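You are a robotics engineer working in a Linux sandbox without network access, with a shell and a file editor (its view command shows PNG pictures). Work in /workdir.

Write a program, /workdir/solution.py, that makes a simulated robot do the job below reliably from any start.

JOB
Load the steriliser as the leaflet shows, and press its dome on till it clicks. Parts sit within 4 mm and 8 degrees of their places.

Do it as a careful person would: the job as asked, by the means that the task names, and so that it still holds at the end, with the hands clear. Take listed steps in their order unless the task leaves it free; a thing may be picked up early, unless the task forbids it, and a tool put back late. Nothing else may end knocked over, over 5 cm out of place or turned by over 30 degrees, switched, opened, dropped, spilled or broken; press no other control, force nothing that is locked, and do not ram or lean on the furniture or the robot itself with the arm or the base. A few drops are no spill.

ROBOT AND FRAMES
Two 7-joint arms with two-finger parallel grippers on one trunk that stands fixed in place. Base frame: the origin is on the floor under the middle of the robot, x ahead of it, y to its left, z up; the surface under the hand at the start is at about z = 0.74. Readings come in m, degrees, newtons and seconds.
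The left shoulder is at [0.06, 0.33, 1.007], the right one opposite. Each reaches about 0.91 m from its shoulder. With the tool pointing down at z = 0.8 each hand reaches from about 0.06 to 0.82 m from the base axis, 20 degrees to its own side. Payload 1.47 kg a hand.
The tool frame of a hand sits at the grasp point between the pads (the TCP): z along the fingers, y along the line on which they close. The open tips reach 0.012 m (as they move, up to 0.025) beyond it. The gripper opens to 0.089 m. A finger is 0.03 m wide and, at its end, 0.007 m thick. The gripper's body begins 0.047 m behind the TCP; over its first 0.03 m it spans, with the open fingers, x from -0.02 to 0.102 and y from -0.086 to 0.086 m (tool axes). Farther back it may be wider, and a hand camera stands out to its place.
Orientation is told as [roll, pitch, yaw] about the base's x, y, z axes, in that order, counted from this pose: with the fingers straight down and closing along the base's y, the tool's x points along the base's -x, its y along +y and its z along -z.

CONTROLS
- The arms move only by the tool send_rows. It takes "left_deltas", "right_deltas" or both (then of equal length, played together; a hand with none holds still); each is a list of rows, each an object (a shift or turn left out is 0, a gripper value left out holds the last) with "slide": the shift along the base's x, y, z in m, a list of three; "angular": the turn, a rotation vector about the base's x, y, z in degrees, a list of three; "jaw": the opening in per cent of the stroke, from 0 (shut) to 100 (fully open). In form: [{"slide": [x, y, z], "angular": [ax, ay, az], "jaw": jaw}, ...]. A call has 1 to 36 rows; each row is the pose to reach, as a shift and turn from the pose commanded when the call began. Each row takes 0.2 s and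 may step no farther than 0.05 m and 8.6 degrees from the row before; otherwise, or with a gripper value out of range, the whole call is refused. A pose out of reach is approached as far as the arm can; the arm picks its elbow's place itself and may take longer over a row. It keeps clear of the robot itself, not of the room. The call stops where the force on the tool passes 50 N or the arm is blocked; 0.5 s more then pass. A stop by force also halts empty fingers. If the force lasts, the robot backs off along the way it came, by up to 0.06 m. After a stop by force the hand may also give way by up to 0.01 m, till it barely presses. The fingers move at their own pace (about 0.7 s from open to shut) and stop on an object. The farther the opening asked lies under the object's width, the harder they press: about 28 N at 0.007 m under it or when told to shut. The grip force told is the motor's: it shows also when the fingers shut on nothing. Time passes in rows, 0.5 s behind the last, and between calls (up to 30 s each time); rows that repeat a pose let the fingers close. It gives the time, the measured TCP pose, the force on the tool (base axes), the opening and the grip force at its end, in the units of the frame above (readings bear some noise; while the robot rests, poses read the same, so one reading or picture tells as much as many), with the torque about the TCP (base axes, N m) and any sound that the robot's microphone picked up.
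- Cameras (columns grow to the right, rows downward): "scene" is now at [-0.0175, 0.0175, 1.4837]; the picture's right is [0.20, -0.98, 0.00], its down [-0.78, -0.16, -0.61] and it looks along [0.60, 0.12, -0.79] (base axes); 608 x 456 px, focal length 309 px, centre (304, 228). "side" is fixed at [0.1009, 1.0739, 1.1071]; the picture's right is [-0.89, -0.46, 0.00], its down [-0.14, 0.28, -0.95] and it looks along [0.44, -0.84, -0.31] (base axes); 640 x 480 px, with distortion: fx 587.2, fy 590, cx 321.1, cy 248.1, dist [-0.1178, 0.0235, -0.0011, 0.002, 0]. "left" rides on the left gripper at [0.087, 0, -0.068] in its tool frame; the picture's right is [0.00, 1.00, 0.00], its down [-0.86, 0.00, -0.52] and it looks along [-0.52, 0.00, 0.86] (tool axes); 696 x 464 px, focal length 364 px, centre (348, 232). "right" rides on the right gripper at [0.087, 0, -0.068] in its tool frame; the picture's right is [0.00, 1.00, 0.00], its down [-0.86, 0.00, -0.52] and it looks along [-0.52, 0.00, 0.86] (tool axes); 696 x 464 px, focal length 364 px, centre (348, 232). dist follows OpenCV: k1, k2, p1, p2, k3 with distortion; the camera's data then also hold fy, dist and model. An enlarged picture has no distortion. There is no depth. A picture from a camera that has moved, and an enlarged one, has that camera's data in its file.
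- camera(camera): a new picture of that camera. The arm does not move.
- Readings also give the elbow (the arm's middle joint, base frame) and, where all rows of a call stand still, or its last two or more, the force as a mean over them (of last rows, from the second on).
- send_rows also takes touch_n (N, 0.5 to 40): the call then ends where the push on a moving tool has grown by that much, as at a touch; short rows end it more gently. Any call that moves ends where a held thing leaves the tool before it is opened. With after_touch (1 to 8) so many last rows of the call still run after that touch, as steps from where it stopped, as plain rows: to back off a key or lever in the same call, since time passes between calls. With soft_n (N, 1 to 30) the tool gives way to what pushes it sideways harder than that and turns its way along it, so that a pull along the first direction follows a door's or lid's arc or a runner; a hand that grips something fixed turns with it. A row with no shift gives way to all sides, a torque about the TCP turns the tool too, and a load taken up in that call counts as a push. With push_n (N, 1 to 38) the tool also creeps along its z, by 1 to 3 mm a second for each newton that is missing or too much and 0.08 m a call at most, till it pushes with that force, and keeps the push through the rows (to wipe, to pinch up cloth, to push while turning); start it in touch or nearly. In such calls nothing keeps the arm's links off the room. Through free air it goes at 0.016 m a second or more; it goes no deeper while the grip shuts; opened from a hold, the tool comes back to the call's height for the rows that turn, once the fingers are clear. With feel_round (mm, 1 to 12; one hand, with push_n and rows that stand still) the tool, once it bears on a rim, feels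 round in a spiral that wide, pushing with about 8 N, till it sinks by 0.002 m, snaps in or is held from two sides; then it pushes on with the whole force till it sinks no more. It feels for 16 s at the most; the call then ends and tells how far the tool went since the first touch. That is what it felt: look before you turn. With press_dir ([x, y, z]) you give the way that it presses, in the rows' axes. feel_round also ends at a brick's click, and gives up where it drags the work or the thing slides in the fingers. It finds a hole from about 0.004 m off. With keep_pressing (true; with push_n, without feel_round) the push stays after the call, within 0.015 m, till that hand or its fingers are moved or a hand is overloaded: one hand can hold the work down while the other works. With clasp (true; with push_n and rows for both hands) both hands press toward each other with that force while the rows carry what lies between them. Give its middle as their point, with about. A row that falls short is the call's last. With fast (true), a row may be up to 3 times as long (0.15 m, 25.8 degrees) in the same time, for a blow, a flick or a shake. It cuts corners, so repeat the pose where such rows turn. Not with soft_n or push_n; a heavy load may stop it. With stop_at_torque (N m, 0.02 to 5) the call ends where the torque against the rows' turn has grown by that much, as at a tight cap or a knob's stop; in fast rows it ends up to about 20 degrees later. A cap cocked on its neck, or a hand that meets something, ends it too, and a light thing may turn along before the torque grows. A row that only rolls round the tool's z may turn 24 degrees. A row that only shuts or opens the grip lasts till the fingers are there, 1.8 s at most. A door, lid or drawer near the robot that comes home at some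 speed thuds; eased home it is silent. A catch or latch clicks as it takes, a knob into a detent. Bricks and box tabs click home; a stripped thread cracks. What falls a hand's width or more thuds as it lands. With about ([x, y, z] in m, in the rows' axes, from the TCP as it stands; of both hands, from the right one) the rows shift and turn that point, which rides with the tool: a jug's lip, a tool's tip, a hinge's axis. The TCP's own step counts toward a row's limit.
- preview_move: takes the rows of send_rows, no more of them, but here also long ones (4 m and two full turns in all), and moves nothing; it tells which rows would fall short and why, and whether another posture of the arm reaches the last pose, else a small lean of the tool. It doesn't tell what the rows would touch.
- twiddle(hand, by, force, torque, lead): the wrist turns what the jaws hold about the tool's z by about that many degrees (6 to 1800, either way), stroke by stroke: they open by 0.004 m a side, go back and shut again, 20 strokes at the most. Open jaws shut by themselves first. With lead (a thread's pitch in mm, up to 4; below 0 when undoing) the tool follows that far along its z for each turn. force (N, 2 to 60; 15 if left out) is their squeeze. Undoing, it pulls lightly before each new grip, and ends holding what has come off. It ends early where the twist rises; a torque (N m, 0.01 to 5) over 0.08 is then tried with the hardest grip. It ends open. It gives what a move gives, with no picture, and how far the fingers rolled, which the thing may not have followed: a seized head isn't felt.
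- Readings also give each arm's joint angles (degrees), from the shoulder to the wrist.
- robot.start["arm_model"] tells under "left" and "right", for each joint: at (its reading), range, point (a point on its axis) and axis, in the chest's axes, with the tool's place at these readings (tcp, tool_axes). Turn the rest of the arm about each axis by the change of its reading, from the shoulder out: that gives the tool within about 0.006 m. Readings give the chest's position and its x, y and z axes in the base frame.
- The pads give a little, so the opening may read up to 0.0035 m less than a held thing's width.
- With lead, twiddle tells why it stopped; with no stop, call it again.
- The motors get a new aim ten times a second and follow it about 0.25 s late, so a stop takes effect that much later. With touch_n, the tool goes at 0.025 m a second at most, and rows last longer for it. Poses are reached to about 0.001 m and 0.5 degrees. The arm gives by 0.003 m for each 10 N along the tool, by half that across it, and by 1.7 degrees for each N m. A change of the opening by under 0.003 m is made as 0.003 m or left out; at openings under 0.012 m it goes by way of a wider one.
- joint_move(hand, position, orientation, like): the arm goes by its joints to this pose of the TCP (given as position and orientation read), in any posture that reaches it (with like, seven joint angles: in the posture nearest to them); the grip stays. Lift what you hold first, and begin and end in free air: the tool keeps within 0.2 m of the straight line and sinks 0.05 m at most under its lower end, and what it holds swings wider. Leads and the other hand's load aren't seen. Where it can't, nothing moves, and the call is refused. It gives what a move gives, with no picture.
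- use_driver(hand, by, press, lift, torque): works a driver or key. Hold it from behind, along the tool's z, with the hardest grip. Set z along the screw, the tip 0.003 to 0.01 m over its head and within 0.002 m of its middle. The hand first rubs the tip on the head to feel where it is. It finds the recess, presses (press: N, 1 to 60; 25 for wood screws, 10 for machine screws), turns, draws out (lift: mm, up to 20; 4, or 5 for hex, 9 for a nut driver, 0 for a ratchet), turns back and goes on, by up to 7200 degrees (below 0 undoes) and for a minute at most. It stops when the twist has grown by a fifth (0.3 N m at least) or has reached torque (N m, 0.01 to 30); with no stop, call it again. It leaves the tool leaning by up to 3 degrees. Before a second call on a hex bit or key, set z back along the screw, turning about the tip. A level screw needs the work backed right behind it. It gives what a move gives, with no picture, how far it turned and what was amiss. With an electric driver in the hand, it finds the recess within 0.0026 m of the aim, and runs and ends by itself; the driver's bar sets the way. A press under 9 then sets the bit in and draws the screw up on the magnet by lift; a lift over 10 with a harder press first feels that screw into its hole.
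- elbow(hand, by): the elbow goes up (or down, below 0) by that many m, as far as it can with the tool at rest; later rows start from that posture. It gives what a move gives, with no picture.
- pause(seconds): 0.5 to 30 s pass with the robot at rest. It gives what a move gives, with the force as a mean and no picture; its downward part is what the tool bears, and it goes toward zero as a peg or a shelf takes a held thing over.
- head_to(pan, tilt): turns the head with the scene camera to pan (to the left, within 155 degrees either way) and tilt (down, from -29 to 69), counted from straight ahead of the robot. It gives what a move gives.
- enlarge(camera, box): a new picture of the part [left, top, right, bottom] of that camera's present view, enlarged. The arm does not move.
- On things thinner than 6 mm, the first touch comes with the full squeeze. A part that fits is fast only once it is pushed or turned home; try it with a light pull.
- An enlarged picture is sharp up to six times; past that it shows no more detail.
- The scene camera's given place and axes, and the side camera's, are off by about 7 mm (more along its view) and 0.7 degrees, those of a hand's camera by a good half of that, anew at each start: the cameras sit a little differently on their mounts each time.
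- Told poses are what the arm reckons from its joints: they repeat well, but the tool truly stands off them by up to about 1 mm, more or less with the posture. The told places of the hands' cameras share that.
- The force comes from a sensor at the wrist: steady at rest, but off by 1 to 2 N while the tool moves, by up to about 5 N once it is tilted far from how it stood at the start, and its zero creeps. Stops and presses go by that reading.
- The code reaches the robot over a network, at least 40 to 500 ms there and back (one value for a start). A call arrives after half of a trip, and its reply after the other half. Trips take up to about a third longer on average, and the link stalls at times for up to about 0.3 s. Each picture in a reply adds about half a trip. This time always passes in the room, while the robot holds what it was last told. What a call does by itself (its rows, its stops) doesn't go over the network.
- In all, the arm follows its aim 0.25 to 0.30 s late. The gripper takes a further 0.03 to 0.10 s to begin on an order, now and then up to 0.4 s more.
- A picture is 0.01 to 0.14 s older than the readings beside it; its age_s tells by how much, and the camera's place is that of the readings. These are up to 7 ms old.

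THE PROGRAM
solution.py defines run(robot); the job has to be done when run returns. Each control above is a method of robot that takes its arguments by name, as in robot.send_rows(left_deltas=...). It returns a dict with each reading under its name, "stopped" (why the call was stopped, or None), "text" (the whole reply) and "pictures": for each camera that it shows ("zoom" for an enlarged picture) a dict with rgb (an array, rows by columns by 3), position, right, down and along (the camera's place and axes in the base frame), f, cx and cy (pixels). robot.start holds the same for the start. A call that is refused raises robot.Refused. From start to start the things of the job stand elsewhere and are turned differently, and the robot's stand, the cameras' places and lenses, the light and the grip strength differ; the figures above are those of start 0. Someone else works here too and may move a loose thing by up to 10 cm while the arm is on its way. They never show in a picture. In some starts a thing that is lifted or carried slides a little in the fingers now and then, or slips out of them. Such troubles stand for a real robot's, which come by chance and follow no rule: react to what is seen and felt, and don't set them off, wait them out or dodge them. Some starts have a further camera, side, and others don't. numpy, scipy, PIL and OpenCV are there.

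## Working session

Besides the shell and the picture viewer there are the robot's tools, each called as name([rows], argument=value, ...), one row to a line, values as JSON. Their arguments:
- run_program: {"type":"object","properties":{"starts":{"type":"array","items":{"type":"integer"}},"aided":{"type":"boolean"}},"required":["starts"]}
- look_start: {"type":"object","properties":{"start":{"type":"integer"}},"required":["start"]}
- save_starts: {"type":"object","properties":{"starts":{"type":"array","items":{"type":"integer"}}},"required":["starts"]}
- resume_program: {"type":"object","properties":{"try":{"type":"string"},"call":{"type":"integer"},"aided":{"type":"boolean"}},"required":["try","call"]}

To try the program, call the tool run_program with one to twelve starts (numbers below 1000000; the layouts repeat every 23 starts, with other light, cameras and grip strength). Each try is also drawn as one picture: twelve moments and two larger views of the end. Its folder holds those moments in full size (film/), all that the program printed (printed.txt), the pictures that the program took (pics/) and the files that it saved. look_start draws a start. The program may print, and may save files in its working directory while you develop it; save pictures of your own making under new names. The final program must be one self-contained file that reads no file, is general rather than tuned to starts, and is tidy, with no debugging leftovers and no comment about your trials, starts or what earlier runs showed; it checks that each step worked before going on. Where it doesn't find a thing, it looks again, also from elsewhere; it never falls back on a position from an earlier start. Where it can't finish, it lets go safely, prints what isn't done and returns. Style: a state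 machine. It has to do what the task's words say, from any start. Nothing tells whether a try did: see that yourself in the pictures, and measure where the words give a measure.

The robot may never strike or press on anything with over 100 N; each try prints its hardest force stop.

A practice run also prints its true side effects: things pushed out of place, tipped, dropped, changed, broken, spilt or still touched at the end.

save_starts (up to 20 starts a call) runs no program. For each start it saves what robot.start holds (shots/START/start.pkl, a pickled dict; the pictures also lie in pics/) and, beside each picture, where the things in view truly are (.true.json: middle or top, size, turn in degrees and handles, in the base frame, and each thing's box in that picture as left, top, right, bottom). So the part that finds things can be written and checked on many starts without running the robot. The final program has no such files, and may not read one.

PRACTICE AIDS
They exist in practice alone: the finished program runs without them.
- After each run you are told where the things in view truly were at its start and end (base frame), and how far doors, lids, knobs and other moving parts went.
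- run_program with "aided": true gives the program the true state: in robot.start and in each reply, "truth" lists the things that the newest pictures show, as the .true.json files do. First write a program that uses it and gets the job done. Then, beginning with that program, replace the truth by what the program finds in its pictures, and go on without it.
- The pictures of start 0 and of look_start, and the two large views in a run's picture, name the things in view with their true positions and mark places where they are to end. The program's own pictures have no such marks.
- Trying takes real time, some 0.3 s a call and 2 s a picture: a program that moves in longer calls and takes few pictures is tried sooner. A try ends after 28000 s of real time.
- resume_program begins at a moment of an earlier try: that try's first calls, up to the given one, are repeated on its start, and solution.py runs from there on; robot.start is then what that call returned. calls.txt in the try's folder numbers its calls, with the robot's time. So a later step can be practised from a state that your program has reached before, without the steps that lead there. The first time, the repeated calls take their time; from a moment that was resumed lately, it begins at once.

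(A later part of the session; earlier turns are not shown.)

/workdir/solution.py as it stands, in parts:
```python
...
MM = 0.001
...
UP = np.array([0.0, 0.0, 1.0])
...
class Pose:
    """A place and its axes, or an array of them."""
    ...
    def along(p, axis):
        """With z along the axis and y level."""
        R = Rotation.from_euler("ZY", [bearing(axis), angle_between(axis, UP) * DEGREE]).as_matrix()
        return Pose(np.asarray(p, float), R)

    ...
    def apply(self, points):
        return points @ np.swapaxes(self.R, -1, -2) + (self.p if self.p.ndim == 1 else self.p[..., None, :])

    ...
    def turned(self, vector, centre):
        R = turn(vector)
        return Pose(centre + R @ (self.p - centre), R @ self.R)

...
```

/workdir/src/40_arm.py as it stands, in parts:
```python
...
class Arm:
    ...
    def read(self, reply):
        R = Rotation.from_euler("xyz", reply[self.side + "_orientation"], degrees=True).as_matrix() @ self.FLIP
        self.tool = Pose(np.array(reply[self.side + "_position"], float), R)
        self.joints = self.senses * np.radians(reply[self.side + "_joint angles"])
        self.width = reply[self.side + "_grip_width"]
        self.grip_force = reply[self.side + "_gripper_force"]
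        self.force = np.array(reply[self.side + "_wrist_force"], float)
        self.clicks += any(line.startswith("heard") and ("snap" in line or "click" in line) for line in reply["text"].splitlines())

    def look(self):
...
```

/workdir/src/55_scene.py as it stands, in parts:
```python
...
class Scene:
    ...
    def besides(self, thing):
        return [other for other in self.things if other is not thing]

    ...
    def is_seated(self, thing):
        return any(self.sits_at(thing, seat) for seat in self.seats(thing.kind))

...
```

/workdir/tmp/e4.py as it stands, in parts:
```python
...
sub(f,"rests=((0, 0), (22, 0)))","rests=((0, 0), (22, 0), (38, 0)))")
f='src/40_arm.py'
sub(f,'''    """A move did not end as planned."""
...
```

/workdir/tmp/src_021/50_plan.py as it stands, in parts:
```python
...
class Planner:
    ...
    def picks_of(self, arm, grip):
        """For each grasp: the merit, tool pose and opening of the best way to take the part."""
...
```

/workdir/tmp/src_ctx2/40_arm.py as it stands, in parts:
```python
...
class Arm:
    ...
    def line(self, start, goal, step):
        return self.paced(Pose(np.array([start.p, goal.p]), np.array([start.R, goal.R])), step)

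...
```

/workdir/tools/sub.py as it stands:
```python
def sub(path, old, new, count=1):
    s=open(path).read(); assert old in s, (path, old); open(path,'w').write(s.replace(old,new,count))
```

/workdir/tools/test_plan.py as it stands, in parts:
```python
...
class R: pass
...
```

```bash
cd /workdir && cat src/50_plan.py src/55_scene.py
```

```text
# ---------------------------------------------------------------- planning

HOVER = 0.075


@cache
def grasps_of(kind, grip):
    """The tool poses, in the part's frame, that close on the grip and touch the part nowhere else, and their merits."""
    lean, side, depth = grid(np.arange(-180, 180, 10) * DEGREE, np.arange(-12, 13, 3) * MM,
                             np.array([-2, 0.5, 2.5, 4, 6, 8, 11, 15, 20, 26]) * MM).T
    R, tip = attitude(0.0, 0.0, lean), fingertip(grip.width)
    spots = np.column_stack([side, np.zeros_like(side), tip - depth])
    tools = Pose(grip.middle - dot(R, spots[:, None]), R)
    line = tools.inverse().apply(MM * grid([0], [0], np.linspace(grip.low, grip.high, 16)))
    inside = np.min([PAD_HALF - np.abs(line[..., 0]), tip - line[..., 2], line[..., 2] - tip + PAD_LENGTH], axis=0)
    hold = np.clip((inside - MM) / (4 * MM), 0, 1).mean(axis=1) * (grip.high - grip.low)
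    tools, merits = tools[hold > 3], -20 / hold[hold > 3] - (side[hold > 3] / (18 * MM)) ** 2
    pad = finger_blocks(grip.width)[0].surface(2.5 * MM) + [0, 2 * MM, 0]
    points = np.concatenate([pad, gripper_points(grip.width + 4 * MM, grip.width)])
    margins = np.where(points[:, 2] < -0.046, 4 * MM, 1.3 * MM)
    bodies = Thing(kind, Pose.flat(0, 0, 0)).bodies()
    free = np.array([all(np.all(shape.distance(pose.local(tool.apply(points))) > margins) for shape, pose in bodies)
                     for tool in tools])
    return tools[free], merits[free]


def tightness(room):
    return np.where(room < 1, np.inf, 16 / np.maximum(room, 1))


def stances(arm, pose, grasps, points, terrain, lift, shunned=()):
    """For each grasp of a part at that pose, the best turn about the part's axis: its merit and its tool pose.

    The arm must be able to raise the tool by the lift from there.
    """
    spins = Pose(np.zeros((24, 3)), about_z(np.arange(24) * 15 * DEGREE))
    tools = (Pose.along(pose.p, pose.axis) * spins)[None] * grasps[:, None]
    merits, joints = arm.poise(tools), np.zeros(tools.p.shape[:2] + (7,))
    for failed in shunned:
        alike = (np.linalg.norm(tools.p - failed.p, axis=-1) < 0.03) & (dot(tools.R, failed.R).sum(axis=-1) > 2.8)
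        merits[alike] -= 5

    def open_ones():
        indices = np.argwhere(np.isfinite(merits))
        return [tuple(chunk.T) for chunk in np.array_split(indices, len(indices) // 500 + 1) if len(chunk)]

    rough = np.zeros_like(merits)
    for subset in (points[:60:3], points[::7]):
        for which in open_ones():
            rough[which] = tightness(terrain.clearance(tools[which].apply(subset)))
        merits[np.isinf(rough)] = -np.inf
    for which in open_ones():
        joints[which], strain = arm.postures(tools[which], lift)
        merits[which] -= strain
    merits[np.argsort(np.argsort(rough - merits, axis=1), axis=1) >= 6] = -np.inf
    for which in open_ones():
        merits[which] -= tightness(terrain.clearance(arm.body(joints[which], points, tools[which])))
    best = (np.arange(len(merits)), merits.argmax(axis=1))
    return merits[best], tools[best]


def viewpoint(arm, terrain, target, side, distance):
    """A tool pose from which the hand's camera sees the target, as near as may be from that side and distance."""
    azimuth, lean, farther = grid(np.arange(0, 360, 10) * DEGREE, np.arange(-20, 41, 10) * DEGREE, [1, 1.15, 1.35, 1.7]).T
    R = attitude(azimuth, 0.0, lean)
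    tools = Pose(target - R @ CAMERA_SPOT - (distance * farther)[:, None] * (R @ CAMERA_VIEW), R)
    joints, strain = arm.postures(tools)
    merits = arm.poise(tools) - strain - (wrap(azimuth - side) / (20 * DEGREE)) ** 2 - 12 * (farther - 1)
    merits[terrain.gap(arm.body(joints, gripper_points(STROKE, STROKE), tools)) < 0.025] = -np.inf
    return tools[np.argmax(merits)] if np.isfinite(merits.max()) else None


@dataclass
class Move:
    """One arm takes a part with the tool at the pick pose and lets it go at the goal: its seat, or a rest on the table."""
    merit: float
    arm: Arm
    part: Thing
    grip: Grip
    opening: float
    pick: Pose
    goal: Pose
    rest: Pose = None
    held: Pose = None
    mishaps: int = 0

    @property
    def load(self):
        """Points on the held part, in tool axes."""
        return self.held.apply(self.part.kind.shape.surface(0.01))


def best_of(moves):
    return max((move for move in moves if move and np.isfinite(move.merit)), key=lambda move: move.merit, default=None)


class Planner:
    """Weighs the ways of moving one part among the other things."""
    RELEASE = 7 * MM
    LIFT = HOVER + 0.015
    GOOD = -19

    def __init__(self, arms, part, things, shunned=()):
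        self.arms, self.part, self.things, self.shunned, self.picks = arms, part, things, shunned, {}
        self.without = Terrain([thing for thing in things if thing is not part])

    @cached_property
    def with_part(self):
        return Terrain(self.things)

    @cached_property
    def holds(self):
        """The arms and grips that can take the part now; a spare grip only if no other can."""
        for grips in (self.part.kind.grips, self.part.kind.spare_grips):
            if holds := [hold for hold in product(self.arms, grips) if any(np.isfinite(pick[0]) for pick in self.picks_of(*hold))]:
                return holds
        return []

    def picks_of(self, arm, grip):
        """For each grasp: the merit, tool pose and opening of the best way to take the part."""
        if (arm, grip) not in self.picks:
            grasps, holds = grasps_of(self.part.kind, grip)
            widest = 2 * self.part.kind.shape.radius
            openings = [grip.width + 13 * MM, grip.width + 8 * MM]
            if self.part.pose.tilt > 20 and grip.width < widest < 0.05:
                openings.append(widest + 11 * MM)
            ways = [stances(arm, self.part.pose, grasps, gripper_points(opening, grip.width), self.with_part, self.LIFT,
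                            self.shunned) for opening in openings]
            best = np.argmax([merits for merits, _ in ways], axis=0)
            self.picks[arm, grip] = [(ways[k][0][i] + holds[i], ways[k][1][i], openings[k]) for i, k in enumerate(best)]
        return self.picks[arm, grip]

    def places(self, arm, grip, grasps, goal, lift=LIFT):
        return stances(arm, goal, grasps, gripper_points(grip.width + self.RELEASE, grip.width), self.without, lift)

    def best_move(self, goal, rest=None):
        moves = []
        for arm, grip in self.holds:
            picks = self.picks_of(arm, grip)
            merits = np.array([pick[0] for pick in picks])
            usable = np.nonzero(np.isfinite(merits))[0]
            merits = merits[usable] + self.places(arm, grip, grasps_of(self.part.kind, grip)[0][usable], goal)[0]
            _, tool, opening = picks[usable[np.argmax(merits)]]
            moves.append(Move(merits.max(), arm, self.part, grip, opening, tool, goal, rest))
        return best_of(moves)

    def rests(self, spots):
        """Ways to put the part on the table: the pose in which it is let go and that in which it settles."""
        shape = self.part.kind.shape
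        for spot, (tilt, settled) in product(spots, self.part.kind.rests):
            axes = directions([tilt], 8)
            for axis, final in zip(axes, np.resize(directions([settled], 8), axes.shape)):
                yield shape.resting(spot, axis), shape.resting(spot, final)

    def relay(self, spots, seat, to_beat):
        """A move to a rest on the table from which the part goes to its seat better, or else the most upright rest."""
        endings = []
        for arm, grip in product(self.arms, self.part.kind.grips):
            grasps, holds = grasps_of(self.part.kind, grip)
            merits = holds + self.places(arm, grip, grasps, seat)[0]
            if np.isfinite(merits).any():
                endings.append((arm, grip, grasps[np.isfinite(merits)], merits[np.isfinite(merits)]))
        best = None
        for goal, rest in self.rests(spots if endings else []):
            move = self.best_move(goal, rest)
            if not move or move.merit <= to_beat:
                continue
            onward = max(-100 - rest.tilt + move.merit,
                         *(np.max(merits + self.places(arm, grip, grasps, rest)[0]) for arm, grip, grasps, merits in endings))
            if min(move.merit, onward) > to_beat:
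                to_beat = min(move.merit, onward)
                best = replace(move, merit=to_beat)
            if to_beat > self.GOOD + 3:
                break
        return best
# ---------------------------------------------------------------- what is where

FIXTURES = [board_kind, leaflet_kind]
KINDS = STEPS + [base_kind] + FIXTURES
ELBOW_ROOM = 0.09


class Scene:
    """The things whose places are known, and those that have gone from where they were."""

    def __init__(self):
        self.habits = make_habits()
        self.things, self.lost = [], []
        self.table = None

    def all_of(self, kind):
        return [thing for thing in self.things if thing.kind is kind]

    def besides(self, thing):
        return [other for other in self.things if other is not thing]

    def missing(self):
        return [kind for kind in KINDS for _ in range(kind.count - len(self.all_of(kind)))]

    def terrain(self, floor=TABLE):
        return Terrain(self.things + self.lost, floor)

    def lose(self, thing):
        self.things.remove(thing)
        self.lost.append(thing)

    def holder(self, kind):
        """What the things of this kind go on."""
        return next(iter(self.all_of(rack_kind if kind in PLACES else base_kind)), None)

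    def seats(self, kind):
        """Where the things of this kind belong, the farthest first."""
        holder = self.holder(kind)
        if not holder or kind not in STEPS:
            return []
        if kind not in PLACES:
            return [holder.pose.moved((RACK_LEDGE if kind is rack_kind else DOME_LEDGE) * UP)]
        peg, height = PLACES[kind]
        seats = [holder.pose * Pose.flat(*spot[:2], height * MM) for spot, at in zip(STATION_SPOTS, STATIONS) if at is peg]
        return sorted(seats, key=lambda seat: -seat.p[0])

    @staticmethod
    def sits_at(thing, seat):
        off, askew = (thing.middle - seat.apply(thing.kind.shape.middle)) / MM, angle_between(thing.pose.axis, seat.axis)
        if thing.kind in PLACES:
            return np.linalg.norm(off) < 3.5 and askew < 7
        # The base's ledges centre the rack and the dome; one that has missed them stands high or askew.
        return np.linalg.norm(off[:2]) < 8 and abs(off[2]) < 4 and askew < 2.5

    def is_seated(self, thing):
        return any(self.sits_at(thing, seat) for seat in self.seats(thing.kind))

    def empty_seats(self, kind):
        return [seat for seat in self.seats(kind) if not any(self.sits_at(thing, seat) for thing in self.all_of(kind))]

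    def undone(self):
        """The steps of the leaflet that are still open, in their order."""
        return [kind for kind in STEPS if sum(map(self.is_seated, self.all_of(kind))) < kind.count]

    def bears_teat(self, thing):
        return thing.kind is collar_kind and any(
            np.linalg.norm(teat.pose.p - thing.pose.apply(COLLAR.height * UP)) < 6 * MM for teat in self.all_of(teat_kind))

    def riders(self, thing):
        """What goes along when this thing is shifted."""
        kinds = {rack_kind: list(PLACES), base_kind: STEPS}.get(thing.kind, [])
        if not any(map(self.is_seated, self.all_of(rack_kind))) and thing.kind is base_kind:
            return []
        return [part for part in self.things if part.kind in kinds and self.is_seated(part)]

    def refit(self, thing, views, reaches=WIDE, others=None):
        """The pose of a thing that is about where it was and lies as it did; None if the pictures do not bear that out."""
        trials, turns = thing.lookalikes(), (0.3, 0.3, 5) if thing.pose.tilt < 1.5 else (2, 2, 8)
        guesses = {trial: Guess(trial.pose, (8, 8, 1), turns) for trial in trials}
        shares = adjust(guesses, views, reaches, others or self.besides(thing))
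        return trials[0].pose if shares[trials[0]] >= max(thing.kind.least_share, 0.85 * max(shares.values())) else None

    def confirm(self, thing, views, reaches=WIDE, others=None):
        """Updates the pose of a thing, and of what rides on it. Tells whether the pictures bear it out."""
        pose = self.refit(thing, views, reaches, others)
        if pose:
            for part in self.riders(thing):
                part.pose = pose * thing.pose.inverse() * part.pose
            thing.pose = pose
        return pose is not None

    def well_seen(self, thing, views):
        """The pictures that would show a good part of the thing from near by."""
        def shows(view):
            return np.linalg.norm(view.camera.p - thing.middle) < 0.4 and visible_edges(thing, view, self.besides(thing))[3] > 0.5
        return [] if thing.kind in FIXTURES else [view for view in views if shows(view)]

    def review(self, views, but=None):
        """Loses each loose thing that the pictures show to have gone. Tells whether all is as it was."""
        unchanged = True
        for thing in [thing for thing in self.besides(but) if not self.is_seated(thing) and not self.riders(thing)]:
            if good := self.well_seen(thing, views):
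                pose = self.refit(thing, good)
                if not pose or np.linalg.norm((pose.p - thing.pose.p)[:2]) > 7 * MM:
                    self.lose(thing)
                    unchanged = False
        return unchanged

    def inspect(self, views):
        """Measures afresh the dome if it is on, else the base and all that is seated in it."""
        seated = sorted(filter(self.is_seated, self.things), key=lambda thing: STEPS.index(thing.kind))
        if [thing.kind for thing in seated] == [rack_kind]:
            orient_rack(seated[0], views)
        for thing in seated[-1:] if dome_kind not in self.undone() else self.all_of(base_kind) + seated:
            if thing.kind not in PLACES or len(self.well_seen(thing, views)) >= 2 and not self.bears_teat(thing):
                trial = identify(thing, views, self.besides(thing), doubt=1.3)
                if not trial:
                    self.lose(thing)
                    continue
                for part in self.riders(thing):
                    part.pose = part.pose.moved(trial.pose.p - thing.pose.p)
                thing.pose = trial.pose

    def find_missing(self, views):
        """Searches the pictures for all that is missing: where it was, where it belongs, then everywhere."""
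        for ghost in self.lost:
            for pose in [ghost.pose] + self.empty_seats(ghost.kind) * (ghost.kind in PLACES):
                trial = Thing(ghost.kind, pose)
                if ghost.kind in self.missing() and len(self.well_seen(trial, views)) >= 2:
                    self.admit(trial, views)
        for kinds in ([rack_kind, base_kind], [dome_kind, *PLACES], [board_kind], [leaflet_kind]):
            wanted = [kind for kind in self.missing() if kind in kinds]
            supports = [TABLE + height * MM for height in ((0, 12, 25, 45) if self.lost else (0, 12))]
            for thing in Search(self.habits, views, self.things).find(wanted, supports if dome_kind in kinds else [TABLE]):
                if thing.kind is rack_kind:
                    orient_rack(thing, views)
                self.admit(thing, views)
        self.lost = [thing for thing in self.lost if thing.kind in self.missing()]

    def admit(self, thing, views):
        """Takes a thing as found if its shape fits the pictures and it is none of the known ones."""
        thing = thing if thing.kind in FIXTURES else identify(thing, views, self.things)
        if thing and all(np.linalg.norm(thing.middle - other.middle) > 0.015 for other in self.all_of(thing.kind)):
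            self.things.append(thing)

    def first_sight(self, views):
        """Finds the plainest things, from them roughly how the cameras sit, and then all things."""
        search = Search(self.habits, views)
        rough = search.find([rack_kind, base_kind], [TABLE]) + search.find([dome_kind] + 3 * [collar_kind, teat_kind], [TABLE])
        self.calibrate(rough, views, (12,) + WIDE, by_holes=False)
        self.find_missing(views)

    @staticmethod
    def calibrate(things, views, reaches, by_holes):
        """Finds how the cameras sit on their mounts, from things that stand on the table."""
        upright = [thing for thing in things if thing.kind not in (soother_kind, bottle_kind, *FIXTURES)
                   and thing.pose.tilt < 37 and abs(thing.middle[2] - thing.kind.shape.middle[2] - TABLE) < 0.02]
        guesses = {thing: Guess(stood_up(thing, on_table=True), (15, 15, 0.5), (0.1, 0.1, 15)) for thing in upright}
        adjust(guesses, views, reaches, mounts=list(dict.fromkeys(view.mount for view in views)), by_holes=by_holes)

    def note_table(self):
        """The table reaches at least as far as the things on it."""
        spots = np.array([thing.middle[:2] for thing in self.things], np.float32)
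        rims = [thing.pose.apply(0.08 * directions([90], 12))[:, :2] for thing in self.things
                if thing.kind in (base_kind, rack_kind, dome_kind)]
        self.table = cv2.convexHull(np.concatenate([spots, *rims]).astype(np.float32))

    def loose_neighbours(self, parts):
        """Pairs of a part and a thing beside it that could be shifted, the closest first."""
        pairs = [(part, thing) for part in parts for thing in self.besides(part) if thing.kind.grips and not self.is_seated(thing)]
        gaps = [np.linalg.norm((thing.middle - part.middle)[:2]) - thing.kind.shape.radius for part, thing in pairs]
        return [pairs[k] for k in np.argsort(gaps) if gaps[k] < ELBOW_ROOM]

    def free_spots(self, part, terrain, away_from=None):
        """Places on the table with room for the part, those that suit both arms and are roomiest first."""
        spots = grid(np.arange(0.36, 0.85, 0.01), np.arange(-0.4, 0.6, 0.01), [TABLE])
        inside = np.array([cv2.pointPolygonTest(self.table, (float(x), float(y)), True) for x, y, _ in spots])
        room = terrain.room_at(spots) - part.kind.shape.radius
        merits = np.minimum(room, 0.08) + np.minimum(inside, 0.08) - 0.2 * np.linalg.norm(spots[:, :2] - [0.52, 0.1], axis=1)
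        merits[(room < 0.012) | (inside < 0.025)] = -np.inf
        if away_from:
            merits[np.linalg.norm(spots - away_from.middle, axis=1) < part.kind.shape.radius + ELBOW_ROOM + 0.02] = -np.inf
        chosen = []
        while np.isfinite(merits.max()) and len(chosen) < 8:
            chosen.append(spots[np.argmax(merits)])
            merits[np.linalg.norm(spots - chosen[-1], axis=1) < 0.07] = -np.inf
        return chosen
```

```bash
cd /workdir && cat src/20_shapes.py src/25_gripper.py
```

```text
# ---------------------------------------------------------------- shapes of the things

# A collar's lining shows purple through its open end, and is too dark to tell through the hole in its top.
PURPLE, PINK, AMBER, GREEN, WHITE, CLEAR, LINING, NOTHING = range(8)


class Lathe:
    """A body of revolution about its z axis, from runs of (colour, radius, height, radius, height, ...) in mm.

    A glassy one is known by its clear outline and the rim of its mouth as well as by its colours.
    A sheer one shows its colours through its own clear wall.
    """
    CELL = 0.5 * MM
    BORDER = 0.05

    def __init__(self, *runs, glassy=False, sheer=False):
        corners, colours = [], []
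        for colour, *values in runs:
            for corner in zip(values[::2], values[1::2]):
                corners.append(corner)
                colours.append(colour)
        self.outline = np.array(corners, float) * MM
        self.colours, self.glassy, self.sheer = np.array(colours[1:]), glassy, sheer
        self.radius, self.height = self.outline.max(axis=0)
        self.size = np.hypot(self.radius, self.height / 2)
        self.middle = self.height / 2 * UP

    @cached_property
    def skin(self):
        return self.surface(1.8 * MM)

    @cached_property
    def field(self):
        r, z = np.meshgrid(np.arange(0, self.radius + self.BORDER, self.CELL),
                           np.arange(-self.BORDER, self.height + self.BORDER, self.CELL), indexing="ij")
        distance, inside = np.full(r.shape, np.inf), np.zeros(r.shape, bool)
        for (r0, z0), (r1, z1) in zip(self.outline[:-1], self.outline[1:]):
            t = np.clip(((r - r0) * (r1 - r0) + (z - z0) * (z1 - z0)) / ((r1 - r0) ** 2 + (z1 - z0) ** 2), 0, 1)
            distance = np.minimum(distance, np.hypot(r - r0 - t * (r1 - r0), z - z0 - t * (z1 - z0)))
            if z0 != z1:
                inside ^= ((z0 > z) != (z1 > z)) & (r < r0 + (z - z0) * (r1 - r0) / (z1 - z0))
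        return np.where(inside, -distance, distance).astype(np.float32)

    def distance(self, points):
        """Signed distance from the surface; no more than BORDER is told."""
        r = np.rint(np.hypot(points[..., 0], points[..., 1]) / self.CELL).astype(int)
        z = np.rint((points[..., 2] + self.BORDER) / self.CELL).astype(int)
        return self.field[np.minimum(r, self.field.shape[0] - 1), np.clip(z, 0, self.field.shape[1] - 1)]

    def cast(self, eye, rays):
        """The colour that each ray from the eye meets first, and how far along the ray."""
        (r0, z0), (r1, z1) = self.outline[:-1].T, self.outline[1:].T
        rise = np.where(z1 == z0, 1e-6, z1 - z0)
        slope = (r1 - r0) / rise
        radius, growth = r0 + slope * (eye[2] - z0), slope * rays[:, 2:]
        a = dot(rays[:, :2], rays[:, :2])[:, None] - growth ** 2
        b = (rays[:, :2] @ eye[:2])[:, None] - radius * growth
        c = eye[:2] @ eye[:2] - radius ** 2
        with np.errstate(invalid="ignore", divide="ignore"):
            root = np.sqrt(b * b - a * c)
            t = np.stack([(-b - root) / a, (-b + root) / a])
            share = (eye[2] + t * rays[:, 2:] - z0) / rise
            t = np.where((share >= 0) & (share <= 1) & (t > 0), t, np.inf).min(axis=0)
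        if self.sheer:
            t[:, self.colours == CLEAR] = np.inf
        nearest = t.min(axis=1)
        colours = np.where(self.colours == LINING, PURPLE if eye[2] < 0 else CLEAR, self.colours)
        return np.where(np.isfinite(nearest), colours[t.argmin(axis=1)], NOTHING), nearest

    def edges(self, eye):
        """Points on the borders of the coloured areas seen from the eye, their outward normals and colours."""
        points, tangents = [], []
        for r, z in self.outline[self.outline[:, 0] > 0]:
            around = np.linspace(0, 2 * np.pi, int(np.clip(r / MM * 3, 16, 90)), endpoint=False)
            points.append(r * heading(around) + z * UP)
            tangents.append(heading(around + np.pi / 2))
        for (r0, z0), (r1, z1) in zip(self.outline[:-1], self.outline[1:]):
            if abs(z1 - z0) < 3 * MM:
                continue
            cosine = (r0 + (r1 - r0) / (z1 - z0) * (eye[2] - z0)) / max(np.hypot(*eye[:2]), 1e-9)
            if abs(cosine) < 1:
                for side in heading(bearing(eye) + np.arccos(cosine) * np.array([-1, 1])):
                    low, high = r0 * side + z0 * UP, r1 * side + z1 * UP
                    line = np.linspace(low, high, int(abs(z1 - z0) / (2.5 * MM)) + 2)[1:-1]
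                    points.append(line)
                    tangents.append(np.broadcast_to(high - low, line.shape))
        points = np.concatenate(points)
        normals = unit(np.cross(points - eye, np.concatenate(tangents)))
        ahead, behind = (self.cast(eye, points + side * 0.1 * MM * normals - eye)[0] for side in (1, -1))
        colours = np.minimum(ahead, behind)
        keep = (ahead != behind) & (colours <= WHITE)
        clear = self.glassy & (((ahead == NOTHING) != (behind == NOTHING)) | (points[:, 2] == 0))
        normals[ahead < behind] *= -1
        return (np.concatenate([points[keep], points[clear]]), np.concatenate([normals[keep], normals[clear]]),
                np.concatenate([colours[keep], np.full(clear.sum(), CLEAR)]))

    def hides(self, eye, points):
        """Which of the points lie behind the body, seen from the eye."""
        return self.cast(eye, points - eye)[1] < 0.995

    def surface(self, spacing):
        """Points spread over the surface."""
        rings = []
        for a, b in zip(self.outline[:-1], self.outline[1:]):
            for r, z in np.linspace(a, b, int(np.linalg.norm(b - a) / spacing) + 1, endpoint=False):
                around = np.linspace(0, 2 * np.pi, int(2 * np.pi * r / spacing) + 4, endpoint=False)
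                rings.append(r * heading(around) + z * UP)
        return np.concatenate(rings)

    def resting(self, spot, axis):
        """The pose with that axis in which the body touches the table, its middle over the spot."""
        return Pose.along(spot - self.middle[2] * axis * [1, 1, 0] - self.lowest(axis) * UP, axis)

    def lowest(self, axis):
        """Height of the lowest point over the body's origin when its axis points that way."""
        level = np.hypot(axis[..., 0], axis[..., 1])[..., None]
        return np.min(self.outline[:, 1] * axis[..., 2:] - self.outline[:, 0] * level, axis=-1)


class Block:
    """A box between two corners, in mm."""

    def __init__(self, low, high):
        self.low, self.high = np.array(low, float) * MM, np.array(high, float) * MM
        self.middle, self.half = (self.low + self.high) / 2, (self.high - self.low) / 2
        self.size = np.linalg.norm(self.half)

    @cached_property
    def skin(self):
        return self.surface(2.5 * MM)

    def distance(self, points):
        beyond = np.abs(points - self.middle) - self.half
        return np.linalg.norm(np.maximum(beyond, 0), axis=-1) + np.minimum(beyond.max(axis=-1), 0)

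    def surface(self, spacing):
        ticks = [np.linspace(a, b, int(np.ceil((b - a) / spacing)) + 1) for a, b in zip(self.low, self.high)]
        points = grid(*ticks)
        return points[self.distance(points) > -1e-6]

    def hides(self, eye, points):
        """Which of the points lie behind the box, seen from the eye."""
        with np.errstate(divide="ignore", invalid="ignore"):
            ends = (np.stack([self.low, self.high])[:, None] - eye) / (points - eye)
        enter, leave = ends.min(axis=0).max(axis=-1), ends.max(axis=0).min(axis=-1)
        return (enter < leave) & (enter < 1) & (leave > 0)


COLLAR = Lathe((PURPLE, 17.5, 0, 21, 0, 21, 18, 19.8, 19.5, 12.3, 19.5), (LINING, 12.3, 16.5, 17.5, 16.5, 17.5, 0))
TEAT = Lathe((AMBER, 0, 0, 17.5, 0, 17.5, 2, 12.7, 2.2, 12.7, 15.5, 5.2, 26, 5.2, 30, 5.7, 34, 3.8, 37.2, 0, 38))
SOOTHER = Lathe((AMBER, 0, 0, 4, 0, 6.7, 8, 5, 18, 5, 24), (PINK, 12, 24, 20, 27, 20, 29, 18, 30.3, 9.3, 31),
                (WHITE, 9.3, 42, 7, 45, 0, 45))
BOTTLE = Lathe((CLEAR, 0, 0, 16.5, 0, 16.5, 12, 24.5, 22, 24.5, 27), (PURPLE, 24.5, 41.5), (CLEAR, 24.5, 92.5),
               (PURPLE, 24.5, 107), (CLEAR, 23.5, 110, 20, 112, 0, 112), glassy=True)
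DOME_RUNS = ((CLEAR, 0, 125, 80, 122, 96, 112, 101, 100, 108.5, 0), (GREEN, 111.5, 0, 111.5, 11),
             (CLEAR, 110, 11.5, 103, 100, 98, 114, 81, 124.5, 14, 128), (GREEN, 14, 141, 18, 143, 18, 155, 15, 158, 0, 158))
DOME = Lathe(*DOME_RUNS)
RACK = Lathe((GREEN, 0, 0, 103, 0, 103, 4, 9, 4, 9, 63, 12, 66, 12, 76, 10, 78, 0, 78))
BASE = Lathe((CLEAR, 0, 0, 104, 0, 116, 26, 117, 42), (WHITE, 115, 42, 112.5, 30, 107, 30, 104, 19, 97, 19, 90, 3, 0, 3))
CONE_PEG = Lathe((GREEN, 0, 0, 13.2, 0, 13.2, 17, 6, 34, 0, 34))
STEP_PEG = Lathe((GREEN, 0, 0, 11.2, 0, 11.2, 21.5, 8.3, 24.5, 8.3, 31, 4, 37.5, 0, 37.5))
TUBE = Lathe((GREEN, 8, 0, 12, 0, 12, 34.5, 10, 34.5, 8, 31.5, 8, 0))
BOARD_PEG = Lathe((WHITE, 0, 0, 13.2, 0, 13.2, 40, 0, 40))

STATIONS = [CONE_PEG, STEP_PEG, CONE_PEG, STEP_PEG, CONE_PEG, TUBE, STEP_PEG, TUBE]
STATION_SPOTS = 70 * MM * heading(np.radians(45) * np.arange(8))
RACK_HOLES = np.concatenate([r * MM * heading(np.radians(22.5 + 45 * np.arange(8))) for r in (30, 42, 92)]) + 4 * MM * UP
RACK_LEDGE, DOME_LEDGE = 18 * MM, 30.5 * MM
CARD_SLOPE = np.radians(53.5)
CARD = Pose(np.zeros(3), turn([0, np.pi / 2 - CARD_SLOPE, 0]))


@dataclass(frozen=True)
class Grip:
    """A round stretch of a part that the pads can take, in mm."""
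    radius: float
    low: float
    high: float
    soft: bool = False

    @property
    def width(self):
        return 2 * self.radius * MM

    @property
    def middle(self):
        return (self.low + self.high) / 2 * MM * UP

    @property
    def squeezed(self):
        """The opening to ask for."""
        return self.width - (4.5 if self.soft else 8) * MM


@dataclass(frozen=True, eq=False)
class Kind:
    """A sort of thing.

    grips: where it may be taken; spare grips serve only to shift it on the table.
    rests: tilts (degrees) at which it may be let go on the table, each with the tilt it settles at.
    pivot: the height (mm) about which it looks much the same upside down.
    least_share: the share of its marks that pictures must bear out for it to count as seen.
    lead: how far (mm) over its seat it is guided so well that it may be let go.
    """
    name: str
    count: int
    shape: object
    fittings: tuple = ()
    grips: tuple = ()
    spare_grips: tuple = ()
    rests: tuple = ((0, 0),)
    pivot: float = None
    least_share: float = 0.45
    lead: float = 5.5


def fittings_at(shapes, spots):
    return tuple((shape, Pose.flat(*spot)) for shape, spot in zip(shapes, spots))


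collar_kind = Kind("collar", 3, COLLAR, grips=(Grip(21, 0, 18),),
                   rests=((0, 0), (20, 0), (36, 0), (90, 90), (102, 90)), pivot=9.75)
teat_kind = Kind("teat", 3, TEAT, grips=(Grip(12.7, 2.5, 15.5, soft=True),), rests=((0, 0), (22, 0), (38, 0), (108, 108)))
soother_kind = Kind("soother", 2, SOOTHER, grips=(Grip(9.3, 31, 42), Grip(20, 26, 30)),
                    rests=((59, 59), (72, 59), (129, 129), (115, 129)), pivot=28, lead=10)
bottle_kind = Kind("bottle", 3, BOTTLE, grips=(Grip(24.5, 72, 107),), spare_grips=(Grip(24.5, 27, 62), Grip(16.5, 0, 12)),
                   rests=((0, 0), (90, 90)), pivot=67, least_share=0.35, lead=12)
dome_kind = Kind("dome", 1, DOME, grips=(Grip(18, 143, 155),), least_share=0.3, lead=10)
held_dome_kind = replace(dome_kind, shape=Lathe(*DOME_RUNS, sheer=True), least_share=0.38)
rack_kind = Kind("rack", 1, RACK, fittings_at(STATIONS, STATION_SPOTS), (Grip(12, 66, 76),), least_share=0.25, lead=10)
base_kind = Kind("base", 1, BASE, least_share=0.25)
board_kind = Kind("board", 1, Block((-32, -195, 0), (32, 195, 9.5)),
                  fittings_at([BOARD_PEG] * 5, [(0, y * MM, 0) for y in (-166, -83, 0, 83, 166)]))
leaflet_kind = Kind("leaflet", 1, Block((0, -210, 0), (190, 210, 5)), ((Block((0, -210, 0), (5, 210, 330)), CARD),))

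# The leaflet's steps in their order; for the small parts, the pegs they go on and their height (mm) over the rack's foot.
STEPS = [rack_kind, collar_kind, teat_kind, soother_kind, bottle_kind, dome_kind]
PLACES = {collar_kind: (STEP_PEG, 4), teat_kind: (STEP_PEG, 23.5), soother_kind: (TUBE, 10.5), bottle_kind: (CONE_PEG, 4)}


@dataclass(eq=False)
class Thing:
    kind: Kind
    pose: Pose
    squash: np.ndarray = field(default_factory=lambda: np.eye(3))

    @property
    def middle(self):
        return self.pose.apply(self.kind.shape.middle)

    def lookalikes(self):
        """A copy of this thing, and one turned end for end if it could be mistaken for that."""
        poses = [self.pose]
        if self.kind.pivot:
            poses.append(self.pose.turned(np.pi * Pose.along(UP, self.pose.axis).R[:, 1], self.pose.apply(self.kind.pivot * MM * UP)))
        return [Thing(self.kind, pose) for pose in poses]

    def bodies(self):
        return [(self.kind.shape, self.pose)] + [(shape, self.pose * pose) for shape, pose in self.kind.fittings]

    def hides(self, eye, points):
        """Which of the points lie behind this thing, seen from the eye."""
        behind, rays = np.zeros(len(points), bool), unit(points - eye)
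        for shape, pose in self.bodies():
            near = np.linalg.norm(np.cross(pose.apply(shape.middle) - eye, rays), axis=1) < shape.size
            if near.any():
                behind[near] |= shape.hides(pose.local(eye), pose.local(points[near]))
        return behind
# ---------------------------------------------------------------- shape of the gripper

STROKE = 88.7 * MM
PAD_LENGTH, PAD_HALF = 40 * MM, 15.5 * MM
CAMERA_SPOT = np.array([0.087, 0.0, -0.068])
CAMERA_VIEW = np.array([-0.5176, 0.0, 0.8556])


def fingertip(width):
    """How far the tips stand beyond the tool's origin at this opening: each finger swings on a 55 mm link."""
    return np.sqrt((55 * MM) ** 2 - (width / 2 - 8.9 * MM) ** 2) - 30.04 * MM


def finger_blocks(width):
    """Pad, finger back, knuckle and outer link of both fingers, in tool axes."""
    y, z = width / 2 / MM, fingertip(width) / MM
    blocks = []
    for half, near, far, back, front in ((15.5, 0, 7, 40, 0), (8, 7, 13.5, 40, 8.5), (14, 0, 20, 70, 39),
                                         (7, 15, 33, 80, 48), (7, 30, 50 - y / 7, 92, 60)):
        blocks.append(Block((-half, y + near, z - back), (half, y + far, z - front)))
        blocks.append(Block((-half, -y - far, z - back), (half, -y - near, z - front)))
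    return blocks


HAND_BLOCKS = [Block((-24, -51, -95), (24, 51, -47)), Block((-36, -48, -165), (36, 48, -95)),
               Block((-62, -18, -128), (-30, 18, -79)), Block((72, -16, -102), (109, 16, -64)),
               Block((30, -7, -130), (80, 7, -92))]


@cache
def gripper_points(width, closed):
    """Points all over the gripper at that opening, and on the tips as far out as they swing in closing."""
    fingers = finger_blocks(width)
    points = [block.surface(6 * MM) for block in fingers[:4]] + [block.surface(11 * MM) for block in fingers[4:]]
    tips = np.concatenate(points[:4])
    tips = tips[tips[:, 2] > fingertip(width) - 9 * MM] + (fingertip(closed) - fingertip(width)) * UP
    return np.concatenate([tips] + points + [block.surface(16 * MM) for block in HAND_BLOCKS])
```

```bash
cd /workdir && cp -r src tmp/src_022 && python3 - <<'PY'
import sys; sys.path.insert(0,'tools')
from sub import sub
sub('src/20_shapes.py','''            poses.append(self.pose.turned(np.pi * Pose.along(UP, self.pose.axis).R[:, 1], self.pose.apply(self.kind.pivot * MM * UP)))
''','''            across = Pose.along(UP, self.pose.axis).R[:, 1]
            poses.append(self.pose.turned(np.pi * across, self.pose.apply(self.kind.pivot * MM * UP)))
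''')
sub('src/40_arm.py','''        self.clicks += any(line.startswith("heard") and ("snap" in line or "click" in line) for line in reply["text"].splitlines())
''','''        sounds = [line for line in reply["text"].splitlines() if line.startswith("heard")]
        self.clicks += any("snap" in sound or "click" in sound for sound in sounds)
''')
sub('src/50_plan.py','''            if holds := [hold for hold in product(self.arms, grips) if any(np.isfinite(pick[0]) for pick in self.picks_of(*hold))]:
                return holds
''','''            holds = [hold for hold in product(self.arms, grips) if any(np.isfinite(pick[0]) for pick in self.picks_of(*hold))]
            if holds:
                return holds
''')
sub('src/55_scene.py','''        pairs = [(part, thing) for part in parts for thing in self.besides(part) if thing.kind.grips and not self.is_seated(thing)]
''','''        loose = [thing for thing in self.things if thing.kind.grips and not self.is_seated(thing)]
        pairs = [(part, thing) for part in parts for thing in loose if thing is not part]
''')
PY
./build.sh && awk 'length>130' solution.py; python3 -m pyflakes solution.py 2>&1 | head; python3 - <<'PY'
import ast,re,collections
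s=open('/workdir/solution.py').read()
t=ast.parse(s)
names=collections.Counter(re.findall(r'[A-Za-z_][A-Za-z_0-9]*',s))
for n in ast.walk(t):
    if isinstance(n,(ast.FunctionDef,ast.ClassDef)) and names[n.name]<2: print('def',n.name)
    if isinstance(n,ast.Name) and isinstance(n.ctx,ast.Store) and names[n.id]<2: print('var',n.id,n.lineno)
    if isinstance(n,ast.Attribute) and isinstance(n.ctx,ast.Store) and names[n.attr]<2: print('attr',n.attr,n.lineno)
    if isinstance(n,ast.alias) and names[n.asname or n.name]<2: print('imp',n.name)
    if isinstance(n,ast.arg) and names[n.arg]<2: print('arg',n.arg)
PY
```

```text
python3.13: No module named pyflakes
def __getitem__
def __mul__
def survey
def plan
def unblock
def approach
def carry
def set_down
def check
def recover
def set_aside
def put_back
```

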